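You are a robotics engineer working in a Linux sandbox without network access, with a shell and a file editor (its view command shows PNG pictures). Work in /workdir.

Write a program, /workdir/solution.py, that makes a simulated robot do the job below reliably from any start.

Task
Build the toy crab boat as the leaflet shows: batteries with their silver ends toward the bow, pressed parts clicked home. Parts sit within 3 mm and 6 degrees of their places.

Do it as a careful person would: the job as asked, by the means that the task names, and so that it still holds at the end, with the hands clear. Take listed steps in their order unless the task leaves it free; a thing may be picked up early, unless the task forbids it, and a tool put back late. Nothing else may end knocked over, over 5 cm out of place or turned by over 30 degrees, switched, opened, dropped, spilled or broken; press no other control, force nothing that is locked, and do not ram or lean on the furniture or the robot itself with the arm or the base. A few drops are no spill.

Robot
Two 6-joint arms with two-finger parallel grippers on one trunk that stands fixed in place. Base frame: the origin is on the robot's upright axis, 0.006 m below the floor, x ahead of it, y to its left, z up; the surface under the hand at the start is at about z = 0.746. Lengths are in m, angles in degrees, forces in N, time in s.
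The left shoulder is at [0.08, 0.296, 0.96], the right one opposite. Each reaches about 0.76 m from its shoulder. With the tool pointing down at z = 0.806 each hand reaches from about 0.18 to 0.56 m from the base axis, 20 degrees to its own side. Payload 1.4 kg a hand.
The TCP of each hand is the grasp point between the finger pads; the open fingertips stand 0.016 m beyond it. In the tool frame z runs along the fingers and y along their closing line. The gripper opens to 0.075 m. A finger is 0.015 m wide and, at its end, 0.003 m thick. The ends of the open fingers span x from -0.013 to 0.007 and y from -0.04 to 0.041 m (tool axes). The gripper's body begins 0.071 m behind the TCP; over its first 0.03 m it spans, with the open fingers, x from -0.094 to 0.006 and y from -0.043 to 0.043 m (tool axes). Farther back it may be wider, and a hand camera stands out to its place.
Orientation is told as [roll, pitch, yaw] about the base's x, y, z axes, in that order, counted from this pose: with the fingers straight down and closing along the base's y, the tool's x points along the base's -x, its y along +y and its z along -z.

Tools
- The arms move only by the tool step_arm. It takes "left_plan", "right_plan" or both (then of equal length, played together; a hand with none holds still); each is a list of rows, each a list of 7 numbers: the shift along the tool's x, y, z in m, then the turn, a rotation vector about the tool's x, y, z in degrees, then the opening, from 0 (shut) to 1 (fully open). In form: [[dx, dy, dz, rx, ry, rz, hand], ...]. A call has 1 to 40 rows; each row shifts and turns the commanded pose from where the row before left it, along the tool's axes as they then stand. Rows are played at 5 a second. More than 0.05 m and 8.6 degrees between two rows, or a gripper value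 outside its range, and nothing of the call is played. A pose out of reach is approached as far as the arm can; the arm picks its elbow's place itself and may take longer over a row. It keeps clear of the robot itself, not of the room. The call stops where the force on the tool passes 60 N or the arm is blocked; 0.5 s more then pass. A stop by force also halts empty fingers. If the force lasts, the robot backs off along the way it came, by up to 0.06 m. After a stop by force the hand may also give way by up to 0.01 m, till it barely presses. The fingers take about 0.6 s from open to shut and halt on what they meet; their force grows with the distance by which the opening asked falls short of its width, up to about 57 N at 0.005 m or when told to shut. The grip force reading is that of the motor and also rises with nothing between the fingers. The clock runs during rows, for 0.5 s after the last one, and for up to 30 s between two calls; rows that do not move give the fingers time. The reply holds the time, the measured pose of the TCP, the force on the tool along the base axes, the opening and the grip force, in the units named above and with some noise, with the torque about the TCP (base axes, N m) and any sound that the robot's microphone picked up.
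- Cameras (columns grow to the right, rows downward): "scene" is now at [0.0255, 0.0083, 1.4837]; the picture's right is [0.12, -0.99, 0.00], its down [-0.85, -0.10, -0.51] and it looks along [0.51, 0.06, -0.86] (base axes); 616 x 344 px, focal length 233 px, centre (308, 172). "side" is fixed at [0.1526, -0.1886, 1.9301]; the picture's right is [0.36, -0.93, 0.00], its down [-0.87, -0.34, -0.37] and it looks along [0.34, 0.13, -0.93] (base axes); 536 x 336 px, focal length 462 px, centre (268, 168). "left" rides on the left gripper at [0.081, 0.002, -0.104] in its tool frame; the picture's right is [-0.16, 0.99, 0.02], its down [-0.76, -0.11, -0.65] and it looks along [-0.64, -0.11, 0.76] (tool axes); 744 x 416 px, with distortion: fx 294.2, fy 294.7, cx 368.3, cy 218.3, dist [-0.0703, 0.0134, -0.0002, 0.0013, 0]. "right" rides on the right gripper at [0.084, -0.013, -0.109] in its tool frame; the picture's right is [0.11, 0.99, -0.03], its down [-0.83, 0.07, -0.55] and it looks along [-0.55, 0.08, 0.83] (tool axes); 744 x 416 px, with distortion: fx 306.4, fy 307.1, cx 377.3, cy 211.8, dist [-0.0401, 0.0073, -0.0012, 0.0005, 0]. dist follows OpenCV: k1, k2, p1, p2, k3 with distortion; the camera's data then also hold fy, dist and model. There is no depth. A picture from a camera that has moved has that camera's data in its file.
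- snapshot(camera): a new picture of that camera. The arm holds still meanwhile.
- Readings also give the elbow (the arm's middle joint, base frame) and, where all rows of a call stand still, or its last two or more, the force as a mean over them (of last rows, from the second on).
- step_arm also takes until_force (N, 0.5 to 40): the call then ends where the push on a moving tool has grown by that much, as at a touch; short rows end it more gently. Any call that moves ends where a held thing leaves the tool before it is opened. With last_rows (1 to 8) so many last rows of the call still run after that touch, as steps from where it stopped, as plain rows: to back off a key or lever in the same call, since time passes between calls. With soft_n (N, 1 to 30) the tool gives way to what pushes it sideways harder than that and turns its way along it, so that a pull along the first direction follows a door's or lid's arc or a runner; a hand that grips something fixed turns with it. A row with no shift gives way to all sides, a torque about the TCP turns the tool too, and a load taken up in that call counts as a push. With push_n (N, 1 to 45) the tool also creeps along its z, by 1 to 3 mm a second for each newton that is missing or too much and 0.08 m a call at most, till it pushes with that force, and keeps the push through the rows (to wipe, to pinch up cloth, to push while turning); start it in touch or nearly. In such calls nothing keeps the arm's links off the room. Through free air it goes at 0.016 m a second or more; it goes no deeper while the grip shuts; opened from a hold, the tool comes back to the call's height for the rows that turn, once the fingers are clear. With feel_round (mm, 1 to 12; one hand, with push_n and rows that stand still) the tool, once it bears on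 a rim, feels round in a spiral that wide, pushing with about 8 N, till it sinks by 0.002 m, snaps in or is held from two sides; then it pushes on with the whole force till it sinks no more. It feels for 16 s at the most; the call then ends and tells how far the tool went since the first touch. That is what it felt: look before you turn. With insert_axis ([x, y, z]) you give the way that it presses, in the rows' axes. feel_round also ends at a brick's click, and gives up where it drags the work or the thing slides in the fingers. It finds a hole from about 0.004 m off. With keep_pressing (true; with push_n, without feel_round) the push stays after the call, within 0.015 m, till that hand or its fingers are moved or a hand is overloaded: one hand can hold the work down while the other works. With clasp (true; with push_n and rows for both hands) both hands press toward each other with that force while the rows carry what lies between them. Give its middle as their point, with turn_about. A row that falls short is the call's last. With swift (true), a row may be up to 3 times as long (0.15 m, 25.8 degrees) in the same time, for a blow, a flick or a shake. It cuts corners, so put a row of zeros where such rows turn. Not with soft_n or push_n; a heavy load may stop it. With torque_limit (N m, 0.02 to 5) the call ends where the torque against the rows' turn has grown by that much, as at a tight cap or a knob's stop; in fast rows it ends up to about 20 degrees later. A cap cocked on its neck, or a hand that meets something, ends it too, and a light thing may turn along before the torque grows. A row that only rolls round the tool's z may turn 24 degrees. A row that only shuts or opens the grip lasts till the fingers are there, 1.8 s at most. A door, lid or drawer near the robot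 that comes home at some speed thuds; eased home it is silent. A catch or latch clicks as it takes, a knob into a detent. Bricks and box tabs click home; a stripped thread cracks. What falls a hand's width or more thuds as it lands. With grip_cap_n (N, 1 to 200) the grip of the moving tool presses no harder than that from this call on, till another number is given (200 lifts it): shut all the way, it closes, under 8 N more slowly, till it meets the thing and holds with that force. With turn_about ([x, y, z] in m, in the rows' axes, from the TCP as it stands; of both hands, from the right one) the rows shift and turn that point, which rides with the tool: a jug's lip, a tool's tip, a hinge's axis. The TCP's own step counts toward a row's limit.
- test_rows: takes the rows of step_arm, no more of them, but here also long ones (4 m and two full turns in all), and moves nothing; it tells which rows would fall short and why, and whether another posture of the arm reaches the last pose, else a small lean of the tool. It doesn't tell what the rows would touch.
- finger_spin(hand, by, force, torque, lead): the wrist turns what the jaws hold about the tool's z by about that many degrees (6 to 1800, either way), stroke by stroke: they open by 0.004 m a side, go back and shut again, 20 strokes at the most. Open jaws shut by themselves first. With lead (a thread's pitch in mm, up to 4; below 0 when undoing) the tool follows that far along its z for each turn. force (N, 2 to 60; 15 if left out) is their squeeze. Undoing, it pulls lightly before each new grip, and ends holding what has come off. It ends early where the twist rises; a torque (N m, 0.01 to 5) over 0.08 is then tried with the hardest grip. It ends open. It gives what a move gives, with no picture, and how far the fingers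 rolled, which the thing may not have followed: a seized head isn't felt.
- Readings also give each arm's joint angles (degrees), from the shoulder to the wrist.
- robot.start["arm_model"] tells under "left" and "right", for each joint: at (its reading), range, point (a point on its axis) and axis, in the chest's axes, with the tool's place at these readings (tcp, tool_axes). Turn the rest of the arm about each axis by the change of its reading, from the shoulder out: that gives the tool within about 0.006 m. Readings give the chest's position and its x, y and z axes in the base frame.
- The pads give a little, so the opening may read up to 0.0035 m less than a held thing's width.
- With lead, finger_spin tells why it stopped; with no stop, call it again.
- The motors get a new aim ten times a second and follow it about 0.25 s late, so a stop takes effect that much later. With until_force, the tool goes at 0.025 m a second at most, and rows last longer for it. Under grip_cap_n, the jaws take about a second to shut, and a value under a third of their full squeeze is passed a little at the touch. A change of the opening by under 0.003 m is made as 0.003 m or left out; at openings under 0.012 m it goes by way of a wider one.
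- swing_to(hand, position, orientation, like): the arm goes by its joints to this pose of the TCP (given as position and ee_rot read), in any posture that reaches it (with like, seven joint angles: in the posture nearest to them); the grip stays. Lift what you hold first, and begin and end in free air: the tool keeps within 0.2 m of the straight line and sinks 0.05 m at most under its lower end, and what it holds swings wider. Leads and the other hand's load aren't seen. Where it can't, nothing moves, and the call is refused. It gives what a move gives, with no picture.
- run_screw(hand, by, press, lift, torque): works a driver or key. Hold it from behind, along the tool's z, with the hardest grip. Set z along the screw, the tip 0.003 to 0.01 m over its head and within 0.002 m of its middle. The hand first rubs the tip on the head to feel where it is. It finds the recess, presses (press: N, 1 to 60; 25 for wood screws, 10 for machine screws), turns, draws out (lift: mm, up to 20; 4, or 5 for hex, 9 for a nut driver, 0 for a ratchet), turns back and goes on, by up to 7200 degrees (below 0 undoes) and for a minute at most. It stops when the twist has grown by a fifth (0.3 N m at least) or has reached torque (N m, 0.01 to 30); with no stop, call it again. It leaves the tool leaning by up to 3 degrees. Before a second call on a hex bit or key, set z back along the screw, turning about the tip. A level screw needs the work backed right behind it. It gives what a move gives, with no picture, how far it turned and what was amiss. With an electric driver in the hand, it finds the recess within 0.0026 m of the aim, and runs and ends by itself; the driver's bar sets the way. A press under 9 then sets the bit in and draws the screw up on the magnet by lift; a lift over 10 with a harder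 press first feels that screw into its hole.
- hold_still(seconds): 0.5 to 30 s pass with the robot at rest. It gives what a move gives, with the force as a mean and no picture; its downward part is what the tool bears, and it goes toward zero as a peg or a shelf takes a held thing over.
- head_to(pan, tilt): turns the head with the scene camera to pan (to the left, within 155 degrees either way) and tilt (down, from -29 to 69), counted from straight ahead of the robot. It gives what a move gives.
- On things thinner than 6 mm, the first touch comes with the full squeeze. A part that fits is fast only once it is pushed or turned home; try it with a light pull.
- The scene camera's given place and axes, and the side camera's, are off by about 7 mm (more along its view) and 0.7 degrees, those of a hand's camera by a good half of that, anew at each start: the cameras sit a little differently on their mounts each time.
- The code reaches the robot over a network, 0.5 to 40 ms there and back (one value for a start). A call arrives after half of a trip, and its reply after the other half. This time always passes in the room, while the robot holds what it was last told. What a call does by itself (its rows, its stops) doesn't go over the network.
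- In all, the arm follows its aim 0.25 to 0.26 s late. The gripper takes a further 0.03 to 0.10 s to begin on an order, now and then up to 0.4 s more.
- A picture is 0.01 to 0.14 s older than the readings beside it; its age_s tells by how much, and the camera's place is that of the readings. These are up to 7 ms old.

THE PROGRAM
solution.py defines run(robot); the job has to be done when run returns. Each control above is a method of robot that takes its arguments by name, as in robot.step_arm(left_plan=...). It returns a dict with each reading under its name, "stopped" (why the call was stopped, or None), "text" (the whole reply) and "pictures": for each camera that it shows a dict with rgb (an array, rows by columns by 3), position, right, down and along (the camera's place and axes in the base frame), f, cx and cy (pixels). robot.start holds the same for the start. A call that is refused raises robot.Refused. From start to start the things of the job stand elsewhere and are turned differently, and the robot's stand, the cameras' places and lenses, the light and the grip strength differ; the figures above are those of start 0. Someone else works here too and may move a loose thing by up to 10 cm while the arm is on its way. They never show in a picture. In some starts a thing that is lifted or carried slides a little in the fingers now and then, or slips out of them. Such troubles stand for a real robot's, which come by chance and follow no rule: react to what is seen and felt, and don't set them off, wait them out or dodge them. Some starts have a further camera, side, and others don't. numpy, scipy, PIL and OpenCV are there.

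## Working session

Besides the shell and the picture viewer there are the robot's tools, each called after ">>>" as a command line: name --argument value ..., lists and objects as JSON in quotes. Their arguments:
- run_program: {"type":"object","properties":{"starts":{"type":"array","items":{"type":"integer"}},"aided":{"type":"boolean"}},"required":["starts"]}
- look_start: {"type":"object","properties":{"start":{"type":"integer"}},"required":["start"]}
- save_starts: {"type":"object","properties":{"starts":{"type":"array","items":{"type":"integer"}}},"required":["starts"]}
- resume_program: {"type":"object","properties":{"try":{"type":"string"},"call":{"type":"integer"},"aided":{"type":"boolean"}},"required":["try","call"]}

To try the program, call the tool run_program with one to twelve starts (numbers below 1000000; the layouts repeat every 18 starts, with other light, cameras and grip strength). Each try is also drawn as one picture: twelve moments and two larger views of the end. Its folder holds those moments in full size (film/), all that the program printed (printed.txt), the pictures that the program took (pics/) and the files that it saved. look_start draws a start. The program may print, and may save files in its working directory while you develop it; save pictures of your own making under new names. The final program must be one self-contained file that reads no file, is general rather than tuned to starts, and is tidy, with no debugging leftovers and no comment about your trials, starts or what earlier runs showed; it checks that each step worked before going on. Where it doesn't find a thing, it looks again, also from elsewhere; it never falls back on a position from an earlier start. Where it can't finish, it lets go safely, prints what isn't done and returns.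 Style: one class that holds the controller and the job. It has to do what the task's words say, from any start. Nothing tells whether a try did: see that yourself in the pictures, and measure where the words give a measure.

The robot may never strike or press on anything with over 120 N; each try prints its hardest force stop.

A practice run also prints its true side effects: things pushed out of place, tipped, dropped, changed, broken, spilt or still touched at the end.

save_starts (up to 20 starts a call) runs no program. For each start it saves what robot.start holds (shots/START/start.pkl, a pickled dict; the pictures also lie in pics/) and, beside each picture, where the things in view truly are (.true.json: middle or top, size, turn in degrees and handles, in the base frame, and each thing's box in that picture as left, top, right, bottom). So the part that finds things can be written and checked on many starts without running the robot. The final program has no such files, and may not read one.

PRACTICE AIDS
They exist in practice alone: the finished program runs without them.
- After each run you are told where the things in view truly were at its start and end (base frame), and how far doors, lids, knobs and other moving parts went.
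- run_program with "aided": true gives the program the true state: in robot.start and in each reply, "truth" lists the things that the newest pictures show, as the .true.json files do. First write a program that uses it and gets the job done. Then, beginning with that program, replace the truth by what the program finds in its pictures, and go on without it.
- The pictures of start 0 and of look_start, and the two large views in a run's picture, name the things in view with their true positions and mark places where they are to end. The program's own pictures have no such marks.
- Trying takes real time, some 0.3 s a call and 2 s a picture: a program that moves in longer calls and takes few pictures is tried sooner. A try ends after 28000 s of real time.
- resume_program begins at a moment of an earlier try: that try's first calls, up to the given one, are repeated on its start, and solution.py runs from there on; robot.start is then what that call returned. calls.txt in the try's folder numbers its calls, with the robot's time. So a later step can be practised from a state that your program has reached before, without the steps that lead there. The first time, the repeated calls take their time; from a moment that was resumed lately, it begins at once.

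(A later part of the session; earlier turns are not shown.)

```bash
cd /workdir && ls src dev && wc -l src/* && cat build.py && cat src/00_head.py src/10_arm.py
```

```text
dev:
__pycache__
base0.py
base_b.py
ck.py
data.py
design.py
det.py
dry.py
errfit.py
feas.py
fm.py
init9.py
initall.py
kin0.py
leaf.py
leaflet.png
lg
lib.py
lv.py
m_base.py
m_ext.py
m_fric.py
m_q.py
m_t.py
m_touch.py
meas.py
mont.py
ortho.py
paints.py
plot.py
pnp.py
poses9.pkl
refit.py
sfm.py
shapefit.py
show9.py
showdet.py
sm
sub.py
tab.py
v.png
v2.png
vis.py
zoom.py

src:
00_head.py
10_arm.py
20_camera.py
30_mesh.py
35_shapes.py
37_robot.py
40_edges.py
45_find.py
50_plan.py
60_control.py
62_look.py
63_survey.py
64_handle.py
66_job.py
   103 src/00_head.py
   106 src/10_arm.py
   174 src/20_camera.py
   126 src/30_mesh.py
   211 src/35_shapes.py
    29 src/37_robot.py
   173 src/40_edges.py
   302 src/45_find.py
   396 src/50_plan.py
   151 src/60_control.py
   104 src/62_look.py
    96 src/63_survey.py
   261 src/64_handle.py
   143 src/66_job.py
  2375 total
import glob,sys
# python3 build.py [dev_main.py] : dev/lib.py always; solution.py = lib (+ dev main)
src='\n\n'.join(open(f).read().rstrip('\n')+'\n' for f in sorted(glob.glob('/workdir/src/*.py'))).replace('\n\n\n    # ---','\n\n    # ---')
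open('/workdir/dev/lib.py','w').write(src)
if len(sys.argv)>1:
    extra='' if sys.argv[1]=='final' else '\n\n'+'\n'.join(open(f).read() for f in sys.argv[1:])
    open('/workdir/solution.py','w').write(src+extra)
"""Builds the toy crab boat as its leaflet shows.

Lengths are in millimetres and angles in degrees, except where the robot is spoken to.
A pose is a 4 x 4 matrix; most helpers also take stacks of poses.
"""
import itertools
import re
from types import SimpleNamespace as Record

import cv2
import numpy as np
from scipy import ndimage, sparse
from scipy.linalg import block_diag
from scipy.sparse.csgraph import connected_components
from scipy.spatial import ConvexHull, cKDTree
from scipy.spatial.transform import Rotation

X, Y, Z = np.eye(3)


# ---------------------------------------------------------------- poses

def pose(rot=np.eye(3), at=(0, 0, 0)):
    rot, at = np.asarray(rot, float), np.asarray(at, float)
    out = np.zeros(np.broadcast_shapes(rot.shape[:-2], at.shape[:-1]) + (4, 4))
    out[..., :3, :3], out[..., :3, 3], out[..., 3, 3] = rot, at, 1
    return out


def shift(x=0.0, y=0.0, z=0.0):
    return pose(at=np.stack(np.broadcast_arrays(x, y, z), -1))


def skew(v):
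    out = np.zeros(np.shape(v)[:-1] + (3, 3))
    out[..., 0, 1], out[..., 0, 2], out[..., 1, 2] = -v[..., 2], v[..., 1], -v[..., 0]
    return out - out.swapaxes(-1, -2)


def turn(axis, degrees):
    k, a = skew(np.asarray(axis, float)), np.radians(np.asarray(degrees, float))[..., None, None]
    return pose(np.eye(3) + np.sin(a) * k + (1 - np.cos(a)) * (k @ k))


def inverse(t):
    rot = t[..., :3, :3].swapaxes(-1, -2)
    return pose(rot, -(rot @ t[..., :3, 3:])[..., 0])


def carry(t, points):
    """Points (n x 3, or a single one) as each of the poses places them."""
    points = np.asarray(points, float)
    if points.ndim == 1:
        return t[..., :3, :3] @ points + t[..., :3, 3]
    return points @ t[..., :3, :3].swapaxes(-1, -2) + t[..., None, :3, 3]


def nudge(six):
    """The pose of a shift and a rotation vector (radians)."""
    six = np.asarray(six, float)
    return pose(Rotation.from_rotvec(six[..., 3:]).as_matrix(), six[..., :3])


def six_of(t):
    """The inverse of nudge."""
    spin = Rotation.from_matrix(t[..., :3, :3].reshape(-1, 3, 3)).as_rotvec()
    return np.concatenate([t[..., :3, 3], spin.reshape(t.shape[:-2] + (3,))], -1)


def length(v):
    return np.sqrt(np.einsum("...i,...i", v, v))


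def unit(v):
    v = np.asarray(v, float)
    return v / np.maximum(length(v), 1e-12)[..., None]


def dot(a, b):
    return np.einsum("...i,...i", a, b)


def angle(a, b):
    return np.degrees(np.arccos(np.clip(dot(unit(a), unit(b)), -1, 1)))


def apart(a, b):
    """Distance and angle between poses."""
    trace = np.einsum("...ij,...ij", a[..., :3, :3], b[..., :3, :3])
    return length(a[..., :3, 3] - b[..., :3, 3]), np.degrees(np.arccos(np.clip((trace - 1) / 2, -1, 1)))


def heading(v):
    return np.degrees(np.arctan2(v[..., 1], v[..., 0]))


def among(thing, group):
    return any(thing is one for one in group)


def pairs(a, b):
    """Every product of a pose of the first stack with one of the second."""
    return (np.reshape(a, (-1, 1, 4, 4)) @ np.reshape(b, (1, -1, 4, 4))).reshape(-1, 4, 4)
# ---------------------------------------------------------------- the arms

SIDE = {"left": 1, "right": -1}
JOINT_AXES = np.array([Z, Y, Y, Y, X, Z])
JOINT_ZEROS = (0, 0, -90, -90, 0, 0)
LINKS = ((0, 0, 0), (20, 0, 0), (0, 0, 264), (245, 0, 60), (0, 0, -74), (0, 0, 0))
TOOL = pose(np.diag([-1.0, 1.0, -1.0]), (-44, 0, -166.3))
JOINT_LOW = np.array([-110, -60, 26, -86, -84, -116])
JOINT_HIGH = np.array([110, 115, 168, 86, 84, 116])
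STIFFNESS = np.radians([80, 80, 80, 10, 10, 10])  # N m for a degree
MOST_LEAD = 240  # an arm that falls farther short of its aim is stopped as blocked
FRICTION = np.array([[.37, .47, .34, .64, .62, .58], [0, .098, .13, .5, .8, 0], [0, -.02, -.03, 0, -.3, 0]])


def arm_root(hand):
    return shift(60, 300 * SIDE[hand], 960)


def mirrored(hand, joints):
    """A posture of the left arm, for either arm."""
    s = SIDE[hand]
    return np.asarray(joints, float) * [s, 1, 1, 1, s, s]


def arm_frames(root, joints):
    """Poses of the six joints and, last, of the tool."""
    joints = np.asarray(joints, float)
    frame, frames = root, []
    for j in range(6):
        step = turn(JOINT_AXES[j], joints[..., j] + JOINT_ZEROS[j])
        step[..., :3, 3] = LINKS[j]
        frame = frame @ step
        frames.append(frame)
    return np.stack(frames + [frame @ TOOL], -3)


def tool_pose(root, joints):
    return arm_frames(root, joints)[..., 6, :, :]


def joint_lines(frames):
    """A point on each joint's axis, and the axis."""
    return frames[..., :6, :3, 3], (frames[..., :6, :3, :3] @ JOINT_AXES[:, :, None])[..., 0]


def jacobian(frames, point):
    """Shift of a point and turn (radians) for a degree of each joint."""
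    at, axes = joint_lines(frames)
    return np.radians(np.concatenate([np.cross(axes, point[..., None, :] - at), axes], -1)).swapaxes(-1, -2)


def gravity_torque(frames):
    """What the arm's own weight asks of each joint, in N m."""
    at, axes = joint_lines(frames)
    middles = [(at[..., j, :] + at[..., j + 1, :]) / 2 for j in (1, 2, 3, 4)]
    middles.append(carry(frames[..., 5, :, :], (0, 0, -70)))
    torque = np.zeros(at.shape[:-1])
    for link, (mass, middle) in enumerate(zip((1.4, 1.0, 0.45, 0.4, 0.6), middles), 1):
        torque += dot(np.cross(middle[..., None, :] - at, -0.0098 * mass * Z), axes) * (np.arange(6) <= link)
    return torque


def friction_lead(joints, way):
    """How far the motors' aim has to be ahead of joints that are to slide this way (1, 0 or -1 for each)."""
    torque = gravity_torque(arm_frames(np.eye(4), joints))
    return way * (FRICTION[0] + FRICTION[1] * abs(torque)) + FRICTION[2] * torque


def solve_arm(root, tool):
    """The joint angles that give a tool pose; the elbow is straight where it is out of reach."""
    tool = inverse(root) @ tool
    x, z = tool[..., :3, 0], tool[..., :3, 2]
    wrist = tool[..., :3, 3] - 166.3 * z - 44 * x
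    yaw = np.arctan2(wrist[..., 1], wrist[..., 0])
    c, s = np.cos(yaw), np.sin(yaw)
    pitch = np.arctan2(-z[..., 0] * c - z[..., 1] * s, -z[..., 2])
    roll = np.arcsin(np.clip(z[..., 1] * c - z[..., 0] * s, -1, 1))
    out = length(wrist[..., :2]) + 74 * np.sin(pitch) - 20
    up = wrist[..., 2] + 74 * np.cos(pitch)
    upper, fore = 264, np.hypot(245, 60)
    bend = np.arccos(np.clip((out ** 2 + up ** 2 - upper ** 2 - fore ** 2) / (2 * upper * fore), -1, 1))
    shoulder = np.arctan2(out, up) - np.arctan2(fore * np.sin(bend), upper + fore * np.cos(bend))
    elbow = bend + np.arctan2(60, 245)
    ahead = np.stack([np.cos(pitch) * c, np.cos(pitch) * s, -np.sin(pitch)], -1)
    spin = np.arctan2(dot(x, np.cross(z, ahead)), -dot(x, ahead))
    return np.degrees(np.stack([yaw, shoulder, elbow, pitch - shoulder - elbow + np.pi, roll, spin], -1))


def joint_room(joints):
    """How far the tightest joint is from its limit."""
    return np.minimum(joints - JOINT_LOW, JOINT_HIGH - joints).min(-1)


def reach_doubt(joints):
    """How unsure the readings are of the reach of a nearly straight arm."""
    return 0.35 * np.maximum(47 - joints[..., 2], 0)


def in_steps(postures, far, turned):
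    """The way from the first posture through the others, in steps that shift and turn the tool by at most so much."""
    way = []
    for one, two in zip(postures, postures[1:]):
        tools = tool_pose(np.eye(4), np.linspace(one, two, 9))
        shifts, turns = apart(tools[:-1], tools[1:])
        way.append(np.linspace(one, two, int(8 * max(shifts.max() / far, turns.max() / turned)) + 2)[1:])
    return np.vstack(way)
```

```bash
cd /workdir && cat src/50_plan.py
```

```text
# ---------------------------------------------------------------- keeping clear

def finger_balls():
    balls, z = [], 14.5
    while z > FINGER[0, 0]:
        aft, fore, inner, outer = (np.interp(z, FINGER[:, 0], column) for column in FINGER.T[1:])
        radius = max((outer - inner) / 2, 1.4)
        spacing = 1.2 * radius + 2.2
        balls += [(x, inner + radius, z, radius)
                  for x in np.linspace(aft + radius - 1, fore - radius + 0.5, int((fore - aft) / spacing) + 1)]
        z -= spacing
    return np.array(balls)


# Balls are rows of x, y, z and radius.
FINGER_BALLS = finger_balls()
PALM_BALLS = np.array([(x, y, -78, 19) for x in (-77, -55, -33, -11) for y in (-26, 0, 26)]
                      + [(-44, 0, z, 36) for z in (-110, -140, -170)] + [(x, 0, -120, 15) for x in range(10, 91, 20)])
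LINK_BALLS = {2: np.array([(x, 0, 60, 44) for x in (50, 100, 150, 200, 245)] + [(0, 0, 0, 50)]),
              3: np.array([(0, 0, -40, 40), (35, 0, -74, 36), (-35, 0, -74, 36)])}
TRUNK_MESH = mesh_of([block("robot", -40, 0, 320, 800, 700, 900), block("robot", -30, 0, 160, 160, 900, 1550),
                      *[rod("robot", 60, 900, 1020, shift(65, y)) for y in (-300, 300)]])


def obstacles_of(bodies):
    """Search trees of points on the bodies' surfaces, a fine and a coarse one."""
    fine, coarse = [], []
    for body in bodies:
        mesh, plain = body.mesh, body.mesh.paints.max() <= PAINT["robot"]
        if not hasattr(mesh, "dots"):
            mesh.dots = [surface_points(mesh, int(mesh.areas.sum() / (150 if plain else area)) + 9)[0] for area in (2.5, 30)]
        fine.append(carry(body.pose, mesh.dots[0]))
        coarse.append(carry(body.pose, mesh.dots[1]))
    return [cKDTree(np.vstack(points), balanced_tree=False) for points in (fine, coarse)]


def hand_balls(arm, opening, rough=False):
    """The hand, in the tool's frame."""
    finger = FINGER_BALLS + (0, opening / 2, 0, 0)
    if rough:
        finger = np.vstack([finger[finger[:, 3] < 5][::4] + (0, 0, 0, 1), finger[finger[:, 3] >= 5]])
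    finger = np.vstack([finger, [(x, opening / 2 + 16, -66, 10) for x in (-84, -57, -31, -4)]])
    return np.vstack([finger, finger * (1, -1, 1, 1), PALM_BALLS, np.r_[carry(arm.mount, (0, 0, -14)), 16]])


def ball_room(obstacles, poses, balls, enough):
    """For each pose, the least distance of the balls from the table and the obstacles, up to enough."""
    centres, radii = carry(poses, balls[:, :3]), balls[:, 3]
    room = np.minimum((centres[..., 2] - radii + 2 * (radii < 2)).min(-1), enough)
    for low, high in ((25, 60), (5, 25), (0, 5)):
        sized, free = (radii > low) & (radii <= high), room > 0
        if sized.any():
            far = obstacles[low > 0].query(centres[free][:, sized], distance_upper_bound=radii[sized].max() + enough)[0]
            room[free] = np.minimum(room[free], (far - radii[sized]).min(-1))
    return room


def arm_room(arm, obstacles, postures, opening, enough):
    """For each posture, the least distance of an arm and of what it holds from the obstacles, up to enough."""
    frames, balls = arm_frames(arm.root, postures), hand_balls(arm, opening, True)
    if arm.held:
        count = int(np.clip(arm.held.mesh.areas.sum() / 60, 50, 600))
        balls = np.vstack([balls, np.c_[carry(arm.grasp, surface_points(arm.held.mesh, count)[0]), np.full(count, 2)]])
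    return np.min([ball_room(obstacles, frames[:, link], some, enough)
                   for link, some in {6: balls, **LINK_BALLS}.items()], 0)


def find_way(arm, obstacles, start, goal, opening, rng):
    """Postures from start to goal between which the arm can go straight by its joints, or None."""
    ends = np.array([start, goal])
    at_ends, tips = arm_room(arm, obstacles, ends, opening, 30), tool_pose(arm.root, ends)[:, :3, 3]

    def free(one, two, wanted):
        postures = in_steps([one, two], 14, 4)
        gone = length(tool_pose(arm.root, postures)[:, None, :3, 3] - tips)
        needed = np.minimum((0.7 * at_ends - 1 + 0.2 * gone).min(1), wanted)
        return all((arm_room(arm, obstacles, postures[first::4], opening, 30) >= needed[first::4]).all()
                   for first in (2, 0, 1, 3) if first < len(postures))

    for attempt in range(300):
        wanted = max(28 - attempt / 8, 12)
        lifts = np.outer(rng.uniform(0, min(4 * attempt, 45), 2), (0, -1, 0, 0, 0, 0))
        over = ends + lifts + rng.normal(size=(2, 6)) * np.clip(attempt / 4 - 4, 0, 22)
        if attempt % 3 == 2:
            over[:, 3:] = over[rng.integers(2), 3:]
        if (joint_room(over - arm.faults[0]) >= min(0, joint_room(ends - arm.faults[0]).min())).all():
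            if free(*over, wanted) and free(start, over[0], wanted) and free(over[1], goal, wanted):
                return np.array([start, *over, goal]) if attempt else ends
    return None


def posture_cost(arm, tools):
    """How awkward tool poses are for an arm; infinite where they are out of its reach."""
    joints = solve_arm(arm.root, tools) - arm.faults[0]
    room = np.minimum(joint_room(joints), np.minimum(72 - abs(joints[..., 4]), 220 - joints[..., 2] - joints[..., 3]))
    return np.where(room > 1, 24 / (abs(room) + 3) + (joints[..., 4] / 45) ** 4 + reach_doubt(joints), np.inf)


# ---------------------------------------------------------------- grips

def all_round(centre, width, cost=0, ways=range(0, 180, 15)):
    return [(centre, turn(Z, way)[:3, 0], width, cost) for way in ways]


# Where a part can be held: the point between the pads, the closing line, the width, and a cost.
HOLDS = {
    "ballast": [((0, 0, 12), Y, 23.6, 0), ((0, 0, 12), X, 53.6, 0), ((0, 0, 7.6), Z, 15.3, 1)],
    "motor": [((0, 0, 12), Y, 23.6, 0), ((0, 0, 9), Z, 18, 1)],
    "battery": [((0, 0, 0), Y, 13.6, 0), ((0, 0, 0), X, 48.4, 3)],
    "rudder": all_round((0, 0, 34), 13.4, 0, (90,)) + all_round((0, 0, 34), 13.4, 1, (45, 60, 75, 105, 120, 135))
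              + [((-20, 0, 27), Y, 3.6, 3), ((-27, 0, 18), Y, 3.6, 4), ((1, 0, 30.2), Z, 23.7, 2)],
    "deck": [((46.1, 0, 13), X, 49.4, 1), ((32, 0, 13), Y, 43.2, 3), ((-13.1, 0, 16), Y, 46.6, 0)],
    "creel": [((0, 0, 18), Y, 38.4, 0), ((0, 0, 11.5), X, 30, 4)],
    "drum": [((0, 0, 0), X, 17.4, 0)],
    "hatch": all_round((0, 0, 15), 11.6) + [((0, 0, 7), X, 34.1, 3), ((0, 0, 7), Y, 40, 3)],
    "mast": all_round((0, 0, 10), 15.8, 0) + all_round((0, 0, 32), 7.1, 1) + all_round((0, 0, 65), 6.5, 2),
    "ring": [((0, 0, 5.8), X, 35, 0)],
    "wheelhouse": [((0, 0, 33), Y, 50.2, 0), ((0, 0, 33), X, 56.2, 0.5), ((0, 0, 21), Z, 41.8, 2),
                   *[((0, y, 35), Y, 3.3, 3) for y in (-23.4, 23.4)], *[((x, 0, 35), X, 3.3, 3) for x in (-26.4, 26.4)]],
    "roof": all_round((-16.1, 0, 17.5), 11.4, 0.5) + [((0, 0, 8), Y, 55.5, 0)],
    "red light": [((0, 0, 10), X, 12.6, 0)],
    "green light": [((0, 0, 10), X, 12.6, 0)],
    "stack": [((0, 0, 25), X, 21.4, 0)],
}
PAD_X = -2
FINGERTIP = np.array([PAD_X, 0, 15.5])
BACK_OFF = 55
LIFT = 40


def grips_of(part, scale, arm):
    """The tool poses, in a part's own frame, in which the hand can hold it."""
    body = obstacles_of([Record(mesh=part.mesh, pose=shift(z=1000))])
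    depths = np.array([12, 10, 7, 2])
    hands = pairs(pairs(turn(Y, np.arange(0, 360, 5)), twofold(Z)), shift(-PAD_X, 0, -depths))
    rows = []
    for centre, line, width, cost in HOLDS[part.kind]:
        down = X if line[2] else -Z
        tools = pose(np.stack([np.cross(line, down), line, down], 1), scale * np.array(centre)) @ hands
        fits = np.all([ball_room(body, shift(z=1000) @ tools, hand_balls(arm, scale * width + gap), 2) > least
                       for gap, least in ((3, 0.3), (12, 1))], 0)
        rows += [(tool, scale * width, cost + (depth / 8) ** 2, scale * np.array(centre))
                 for tool, depth in zip(tools[fits], np.resize(depths, len(tools))[fits])]
    return Record(**dict(zip(("tools", "widths", "costs", "centres"), map(np.array, zip(*rows)))))


def grip_options(arm, grips, places, rise, wanted=True):
    """The grips that an arm reaches on a part in any of the places, and can lift it by rise with."""
    upward = places[:, 2, :3] @ grips.tools[:, :3, :3]
    grip, place = np.nonzero((upward[..., 2] < 0.1) & (abs(upward[..., 1]) < 0.62) & np.reshape(wanted, (-1, 1)))
    tools = places[place] @ grips.tools[grip]
    cost = posture_cost(arm, tools) + (angle(tools[:, :3, 2], -Z) / 40) ** 2 + 12 * tools[:, 2, 1] ** 2
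    good = np.isfinite(cost)
    ends = np.array([shift(z=rise) @ tools[good], tools[good] @ shift(z=-BACK_OFF)])
    palm = hand_balls(arm, 30)[-len(PALM_BALLS) - 1:]
    good[good] = np.isfinite(posture_cost(arm, ends)).all(0) & (carry(tools[good], palm[:, :3])[..., 2] > palm[:, 3] + 3).all(1)
    return Record(grip=grip[good], place=places[place[good]], tool=tools[good], cost=cost[good], rise=rise,
                  opening=np.full(good.sum(), np.nan))


def check_option(arm, grips, options, number, obstacles, gaps):
    """Adds to an option's cost how tight it is for the hand, with the best of the gaps beside the part."""
    tool, width = options.tool[number], grips.widths[options.grip[number]]
    room = ball_room(obstacles, shift(z=np.linspace(0, options.rise, 4)) @ tool, hand_balls(arm, width), 12).min()
    best = (np.inf, 0)
    for opening in np.minimum(width + 2 * np.array(gaps), FULL_OPENING) if room > 1.2 else ():
        least = min(room, ball_room(obstacles, tool @ shift(z=[0, -8, -25, -BACK_OFF]), hand_balls(arm, opening), 12).min())
        if least > 1.2:
            best = min(best, (12 / least + 4 * gaps[0] / (opening - width), opening))
    options.cost[number] += best[0]
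    options.opening[number] = best[1]


def plan_move(arm, part, start, goals, rise, obstacles, limit=np.inf):
    """The best way for one arm to take a part from start to one of the goals, if it costs less than limit."""
    grips = part.grips
    take = grip_options(arm, grips, start @ lookalikes(part, 10), LIFT)
    leave = grip_options(arm, grips, goals, rise, np.isin(np.arange(len(grips.costs)), take.grip))
    while len(leave.grip):
        least = np.full((2, len(grips.costs)), np.inf)
        hopes = [options.cost + 3 * np.isnan(options.opening) for options in (take, leave)]
        for row, options, hope in zip(least, (take, leave), hopes):
            np.minimum.at(row, options.grip, hope)
        total = least.sum(0) + grips.costs
        grip = total.argmin()
        if not total[grip] < limit:
            break
        first, second = (np.where(options.grip == grip, hope, np.inf).argmin() for options, hope in zip((take, leave), hopes))
        if np.isnan(leave.opening[second]):
            check_option(arm, grips, leave, second, obstacles, (3.5, 2))
        elif np.isnan(take.opening[first]):
            check_option(arm, grips, take, first, obstacles, (8, 5, 3))
        else:
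            twin = inverse(start) @ take.place[first]
            return Record(arm=arm, cost=total[grip], goal=leave.place[second] @ inverse(twin), hold=grips.tools[grip],
                          grip=twin @ grips.tools[grip], centre=carry(twin, grips.centres[grip]), width=grips.widths[grip],
                          openings=(take.opening[first], leave.opening[second]))
    return None


def best_move(arms, part, start, goals, rise, obstacles, limit=np.inf):
    best = None
    for arm in arms:
        best = plan_move(arm, part, start, goals, rise, obstacles, best.cost if best else limit) or best
    return best


def link_costs(arms, part, stops, ends, rise, obstacles):
    """For each stop in the open, about what it costs to move a part between there and one of the ends."""
    grips, costs = part.grips, np.full(len(stops), np.inf)
    for arm in arms:
        options, least = grip_options(arm, grips, ends, rise), np.full(len(grips.costs), np.inf)
        order = np.argsort(options.cost + grips.costs[options.grip])
        for number in np.r_[order[:100], order[100::len(order) // 300 + 1]]:
            if options.cost[number] + 4 < least[options.grip[number]]:
                check_option(arm, grips, options, number, obstacles, (4,))
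                least[options.grip[number]] = min(least[options.grip[number]], options.cost[number])
        for number, stop in enumerate(stops if np.isfinite(least).any() else ()):
            there = grip_options(arm, grips, stop @ lookalikes(part, 20), LIFT, np.isfinite(least))
            costs[number] = np.min(there.cost + (least + grips.costs)[there.grip], initial=costs[number])
    return costs


def free_stops(part, rests, top, obstacles, rng, count):
    """Random poses in which a part can be put down on the table, clear of everything."""
    spots = rng.uniform((250, -480, 0), (600, 480, 0), (30000, 3))
    stops = pose(at=spots) @ turn(Z, rng.uniform(0, 360, len(spots))) @ rests[rng.integers(len(rests), size=len(spots))]
    points, big = surface_points(part.mesh, 150)[0], part.kind in BIG
    stops = stops[inside(top, spots) > 60]
    for some in (points[::25], points):
        placed = carry(stops, some)
        clear = obstacles[1].query(placed * (1, 1, 0.2), distance_upper_bound=18 if big else 35)[0].min(1)
        stops = stops[np.isinf(clear) & (inside(top, placed).min(1) > (-15 if big else 35))][:8 * count]
    return stops[:count]


def reachable_tools(arm, points, rng):
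    """Random tool poses that an arm reaches with its fingertips at each of the points, and their cost."""
    count = len(points)
    outward = heading(points - arm.root[:3, 3]) + rng.normal(0, 30, count)
    tools = (pose(at=points) @ turn(Z, outward) @ turn(Y, 180 - 70 * np.sqrt(rng.random(count)))
             @ turn(Z, rng.uniform(0, 360, count)) @ pose(at=-FINGERTIP))
    cost = posture_cost(arm, tools)
    cost[(carry(tools, PALM_BALLS[:, :3])[..., 2] < PALM_BALLS[:, 3] + 2).any(1)] = np.inf
    return tools[np.isfinite(cost)], cost[np.isfinite(cost)]


def plan_snatch(arm, part, obstacles, rng):
    """A rough grip on a part that lies where no proper one can be had; it will do to carry the part nearer."""
    points, faces = surface_points(part.mesh, int(np.clip(part.mesh.areas.sum() / 3, 800, 3000)))
    normals = part.mesh.normals[faces]
    inner = rng.integers(len(points), size=100000)
    inner = carry(part.pose, points[inner] - rng.uniform(0, 9, (len(inner), 1)) * normals[inner])
    tools = reachable_tools(arm, inner, rng)[0] @ shift(z=4.5)
    found = []
    for tool, half in zip(tools[:4000], itertools.cycle((12, 25, 50))):
        into = inverse(tool) @ part.pose
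        x, y, z = carry(into, points).T
        between = (abs(x - PAD_X) < 5) & (abs(y) < half) & (abs(z - 5) < 8)
        if between.sum() < 8:
            continue
        y, facing, on_pad = y[between], normals[between] @ into[1, :3], np.c_[x, z][between]
        touched = y > y.max() - 0.8, y < y.min() + 0.8
        square = min(facing[touched[0]].max(), -facing[touched[1]].min())
        askew = length(on_pad[touched[0]].mean(0) - on_pad[touched[1]].mean(0)) / (np.ptp(y) + 4)
        if square > 0.75 and np.ptp(y) < 62:
            tool = tool @ shift(y=(y.max() + y.min()) / 2)
            lever = length(carry(inverse(tool) @ part.pose, part.mesh.middle) - (PAD_X, 0, 8))
            found.append((20 * (1 - square) + 3 * askew + 8 * tool[2, 1] ** 2 + lever / 8, tool, np.ptp(y)))
    best, own = None, obstacles_of([part])
    for cost, tool, width in sorted(found, key=lambda option: option[0])[:1200]:
        cost += posture_cost(arm, np.array([tool, shift(z=LIFT) @ tool])).max()
        for opening in np.minimum(width + np.array([10, 18, 28]), FULL_OPENING):
            if cost < (best.cost - 2 if best else np.inf):
                way, balls = tool @ shift(z=[0, -8, -25, -BACK_OFF]), hand_balls(arm, opening)
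                room = min(ball_room(obstacles, np.array([*way, shift(z=LIFT) @ tool]), balls, 8).min(),
                           ball_room(own, way, balls, 8).min())
                if room > 1.5 and (not best or cost + 14 / room < best.cost):
                    best = Record(arm=arm, cost=cost + 14 / room, grip=inverse(part.pose) @ tool, centre=None, width=width,
                                  openings=(opening, opening))
    return best


def best_touch(arm, part, tools, costs, strokes, obstacles):
    """The best of the poses in which the shut fingers can come down on a part and then make a stroke."""
    best, balls = None, hand_balls(arm, 0)
    for number in np.argsort(costs)[:min(np.isfinite(costs).sum(), 1500)]:
        if best and costs[number] + 2 > best.cost:
            break
        stroke = strokes[number]
        way = pose(at=[BACK_OFF * Z, 20 * Z, 0 * Z, stroke / 3, stroke * 2 / 3, stroke, stroke + LIFT * Z]) @ tools[number]
        room = ball_room(obstacles, way, balls, 7).min()
        cost = costs[number] + 14 / max(room, 1)
        if room > 1.5 and np.isfinite(posture_cost(arm, way)).all() and (not best or cost < best.cost):
            best = Record(arm=arm, cost=cost, grip=inverse(part.pose) @ tools[number], stroke=stroke, openings=(0, 0))
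    return best


def plan_tamp(arm, part, point, obstacles, rng):
    """A pose in which the shut fingers can press down on a point of a part; they lie across a round one."""
    tools, costs = reachable_tools(arm, np.tile(carry(part.pose, point) + 4 * Z, (6000, 1)), rng)
    costs += (angle(tools[:, :3, 2], -Z) / 10) ** 2
    if part.axis is not None:
        costs += 20 * (tools[:, :3, 0] @ part.pose[:3, :3] @ part.axis) ** 2
    return best_touch(arm, part, tools, costs, np.zeros((len(tools), 3)), obstacles)


def plan_rake(arm, part, top, obstacles, rng):
    """A stroke of the shut fingers that slides a part to where it is easier to take."""
    middle, skin = carry(part.pose, part.mesh.middle), carry(part.pose, surface_points(part.mesh, 2000)[0])

    def trouble(points):
        reach = length((points - arm.root[:3, 3])[..., :2])
        crowd = obstacles[1].query(points + 50 * Z)[0]
        return sum(np.maximum(excess, 0) for excess in (reach - 540, 240 - reach, (70 - crowd) / 2, 60 - inside(top, points)))

    ways, upper = turn(Z, np.arange(0, 360, 10))[:, :3, 0], skin[skin[:, 2] > skin[:, 2].min() + 5][::10]
    strokes = ways[:, None] * np.arange(0, 71, 5)[:, None]
    room = obstacles[0].query(upper + strokes[:, :, None], distance_upper_bound=9)[0].min(2)
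    gains = (trouble(middle) - trouble(middle + strokes) + length(strokes) / 10) * np.cumprod(room > min(room[0, 0] - 1, 8), 1)
    strokes, gains = strokes[np.arange(len(ways)), gains.argmax(1)], gains.max(1)
    tools, costs = reachable_tools(arm, skin[rng.integers(len(skin), size=150000)] + rng.normal(0, 4, (150000, 3)), rng)
    tools, costs, balls = tools[:12000], costs[:12000], hand_balls(arm, 0)
    balls = balls[balls[:, 2] > -25]
    centres = carry(tools, balls[:, :3])
    far, nearest = cKDTree(skin).query(centres, distance_upper_bound=10)
    first = np.arange(len(tools)), (far - balls[:, 3]).argmin(1)
    gap, touched = (far - balls[:, 3])[first], skin[nearest[first] % len(skin)]
    behind = unit(touched - centres[first]) @ ways.T
    aside = np.cross(touched - middle, Z) @ ways.T
    costs = costs[:, None] / 4 + 10 * (1 - behind) + (aside / 3) ** 2 - gains / 6
    costs[(behind < -0.1) | (gains < 8) | (abs(gap - 1.5) > 1)[:, None]] = np.inf
    under = ball_room(obstacles_of([part]), shift(z=6) @ tools, balls, 2) < 0.5
    return best_touch(arm, part, tools, np.where(under, np.inf, costs.min(1)), strokes[costs.argmin(1)], obstacles)


def cheapest(moves):
    return min(filter(None, moves), key=lambda move: move.cost, default=None)


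def plan_view(arm, points, bodies, obstacles, others, distance, rng):
    """A posture from which an arm's camera sees the points, from another side than the other cameras, or None."""
    count, middle = 12000, points.mean(0)
    toward = unit(rng.normal(size=(count, 3)))
    toward[:, 2] = -abs(toward[:, 2])
    far = distance * rng.uniform(0.8, 2.2, count)
    facing = turn(Z, heading(toward)) @ turn(Y, angle(toward, Z)) @ turn(Z, rng.uniform(0, 360, count))
    aside = rng.uniform((-22, -28), (3, 28), (count, 2))
    cameras = pose(at=middle - far[:, None] * toward) @ facing @ turn(X, aside[:, 0]) @ turn(Y, aside[:, 1])
    tools = cameras @ inverse(arm.mount)
    cost = posture_cost(arm, tools) / 4 + 2 * far / distance + (toward[:, 2] + 0.65) ** 2 * 4 + (toward[:, 2] > -0.25) * 5
    for other in others:
        cost += 4 * (toward @ unit(middle - other)) ** 4
    order = np.argsort(cost)[:min(np.isfinite(cost).sum(), 800)]
    best = Record(cost=np.inf, posture=None)
    for some in np.array_split(order, 20):
        if not len(some) or cost[some[0]] > best.cost:
            break
        postures = solve_arm(arm.root, tools[some])
        free = arm_room(arm, obstacles, postures, arm.asked, 30) > 24
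        for number, posture in zip(some[free], postures[free]):
            view = Record(**vars(arm.lens))
            view.pose, view.robot = cameras[number], arm_bodies(arm_frames(arm.root, posture), arm.asked, arm.mount, True)
            share = in_sight(view, points, bodies, 15).mean()
            if share > 0.2 and cost[number] + 8 * (1 - share) < best.cost:
                best = Record(cost=cost[number] + 8 * (1 - share), posture=posture, arm=arm)
    return best


# ---------------------------------------------------------------- the leaflet's steps

def new_step(kind, base, at, entry, drop=0, press=()):
    """A part, what it sits on and where, how far over its seat it begins to go in, how far it may sink by itself,
    and where on it to press, if it has to click."""
    return Record(kind=kind, base=base, at=np.array(at), entry=entry, drop=drop, press=np.array(press))


STEPS = [
    new_step("ballast", "hull", (58.0, 0, 25.5), 5, drop=2),
    new_step("motor", "hull", (-122.2, 0, 25.5), 5, press=[(1, 0, 17.4)]),
    new_step("battery", "hull", (-66.2, 0, 36), 11.4, press=[(0, 0, 6.8)]),
    new_step("battery", "hull", (-6.1, 0, 36), 11.4, press=[(0, 0, 6.8)]),
    new_step("rudder", "hull", (-190.5, 0, 22.8), 18.3),
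    new_step("deck", "hull", (0, 0, 69.4), 7.6, press=[(4, 0, 4.2), (-136, 0, 4.2), (60, 0, 17.3)]),
    new_step("creel", "deck", (-96.2, 0, 4.2), 5.4, drop=1),
    new_step("creel", "deck", (-136.3, 0, 4.2), 5.4, drop=1),
    new_step("drum", "deck", (-13.1, 0, 19.5), 14),
    new_step("hatch", "deck", (-54.1, 0, 5.3), 5.7),
    new_step("ring", "deck", (124.2, 0, 4.2), 15, drop=4),
    new_step("mast", "deck", (94.1, 0, 4.2), 12),
    new_step("wheelhouse", "deck", (46.1, 0, 4.2), 13),
    new_step("roof", "wheelhouse", (0, 0, 35.3), 6.5),
    new_step("red light", "roof", (20.1, 18, 10.2), 8.3),
    new_step("green light", "roof", (20.1, -18, 10.2), 8.3),
    new_step("stack", "roof", (-16.1, 0, 10.2), 12),
]
```

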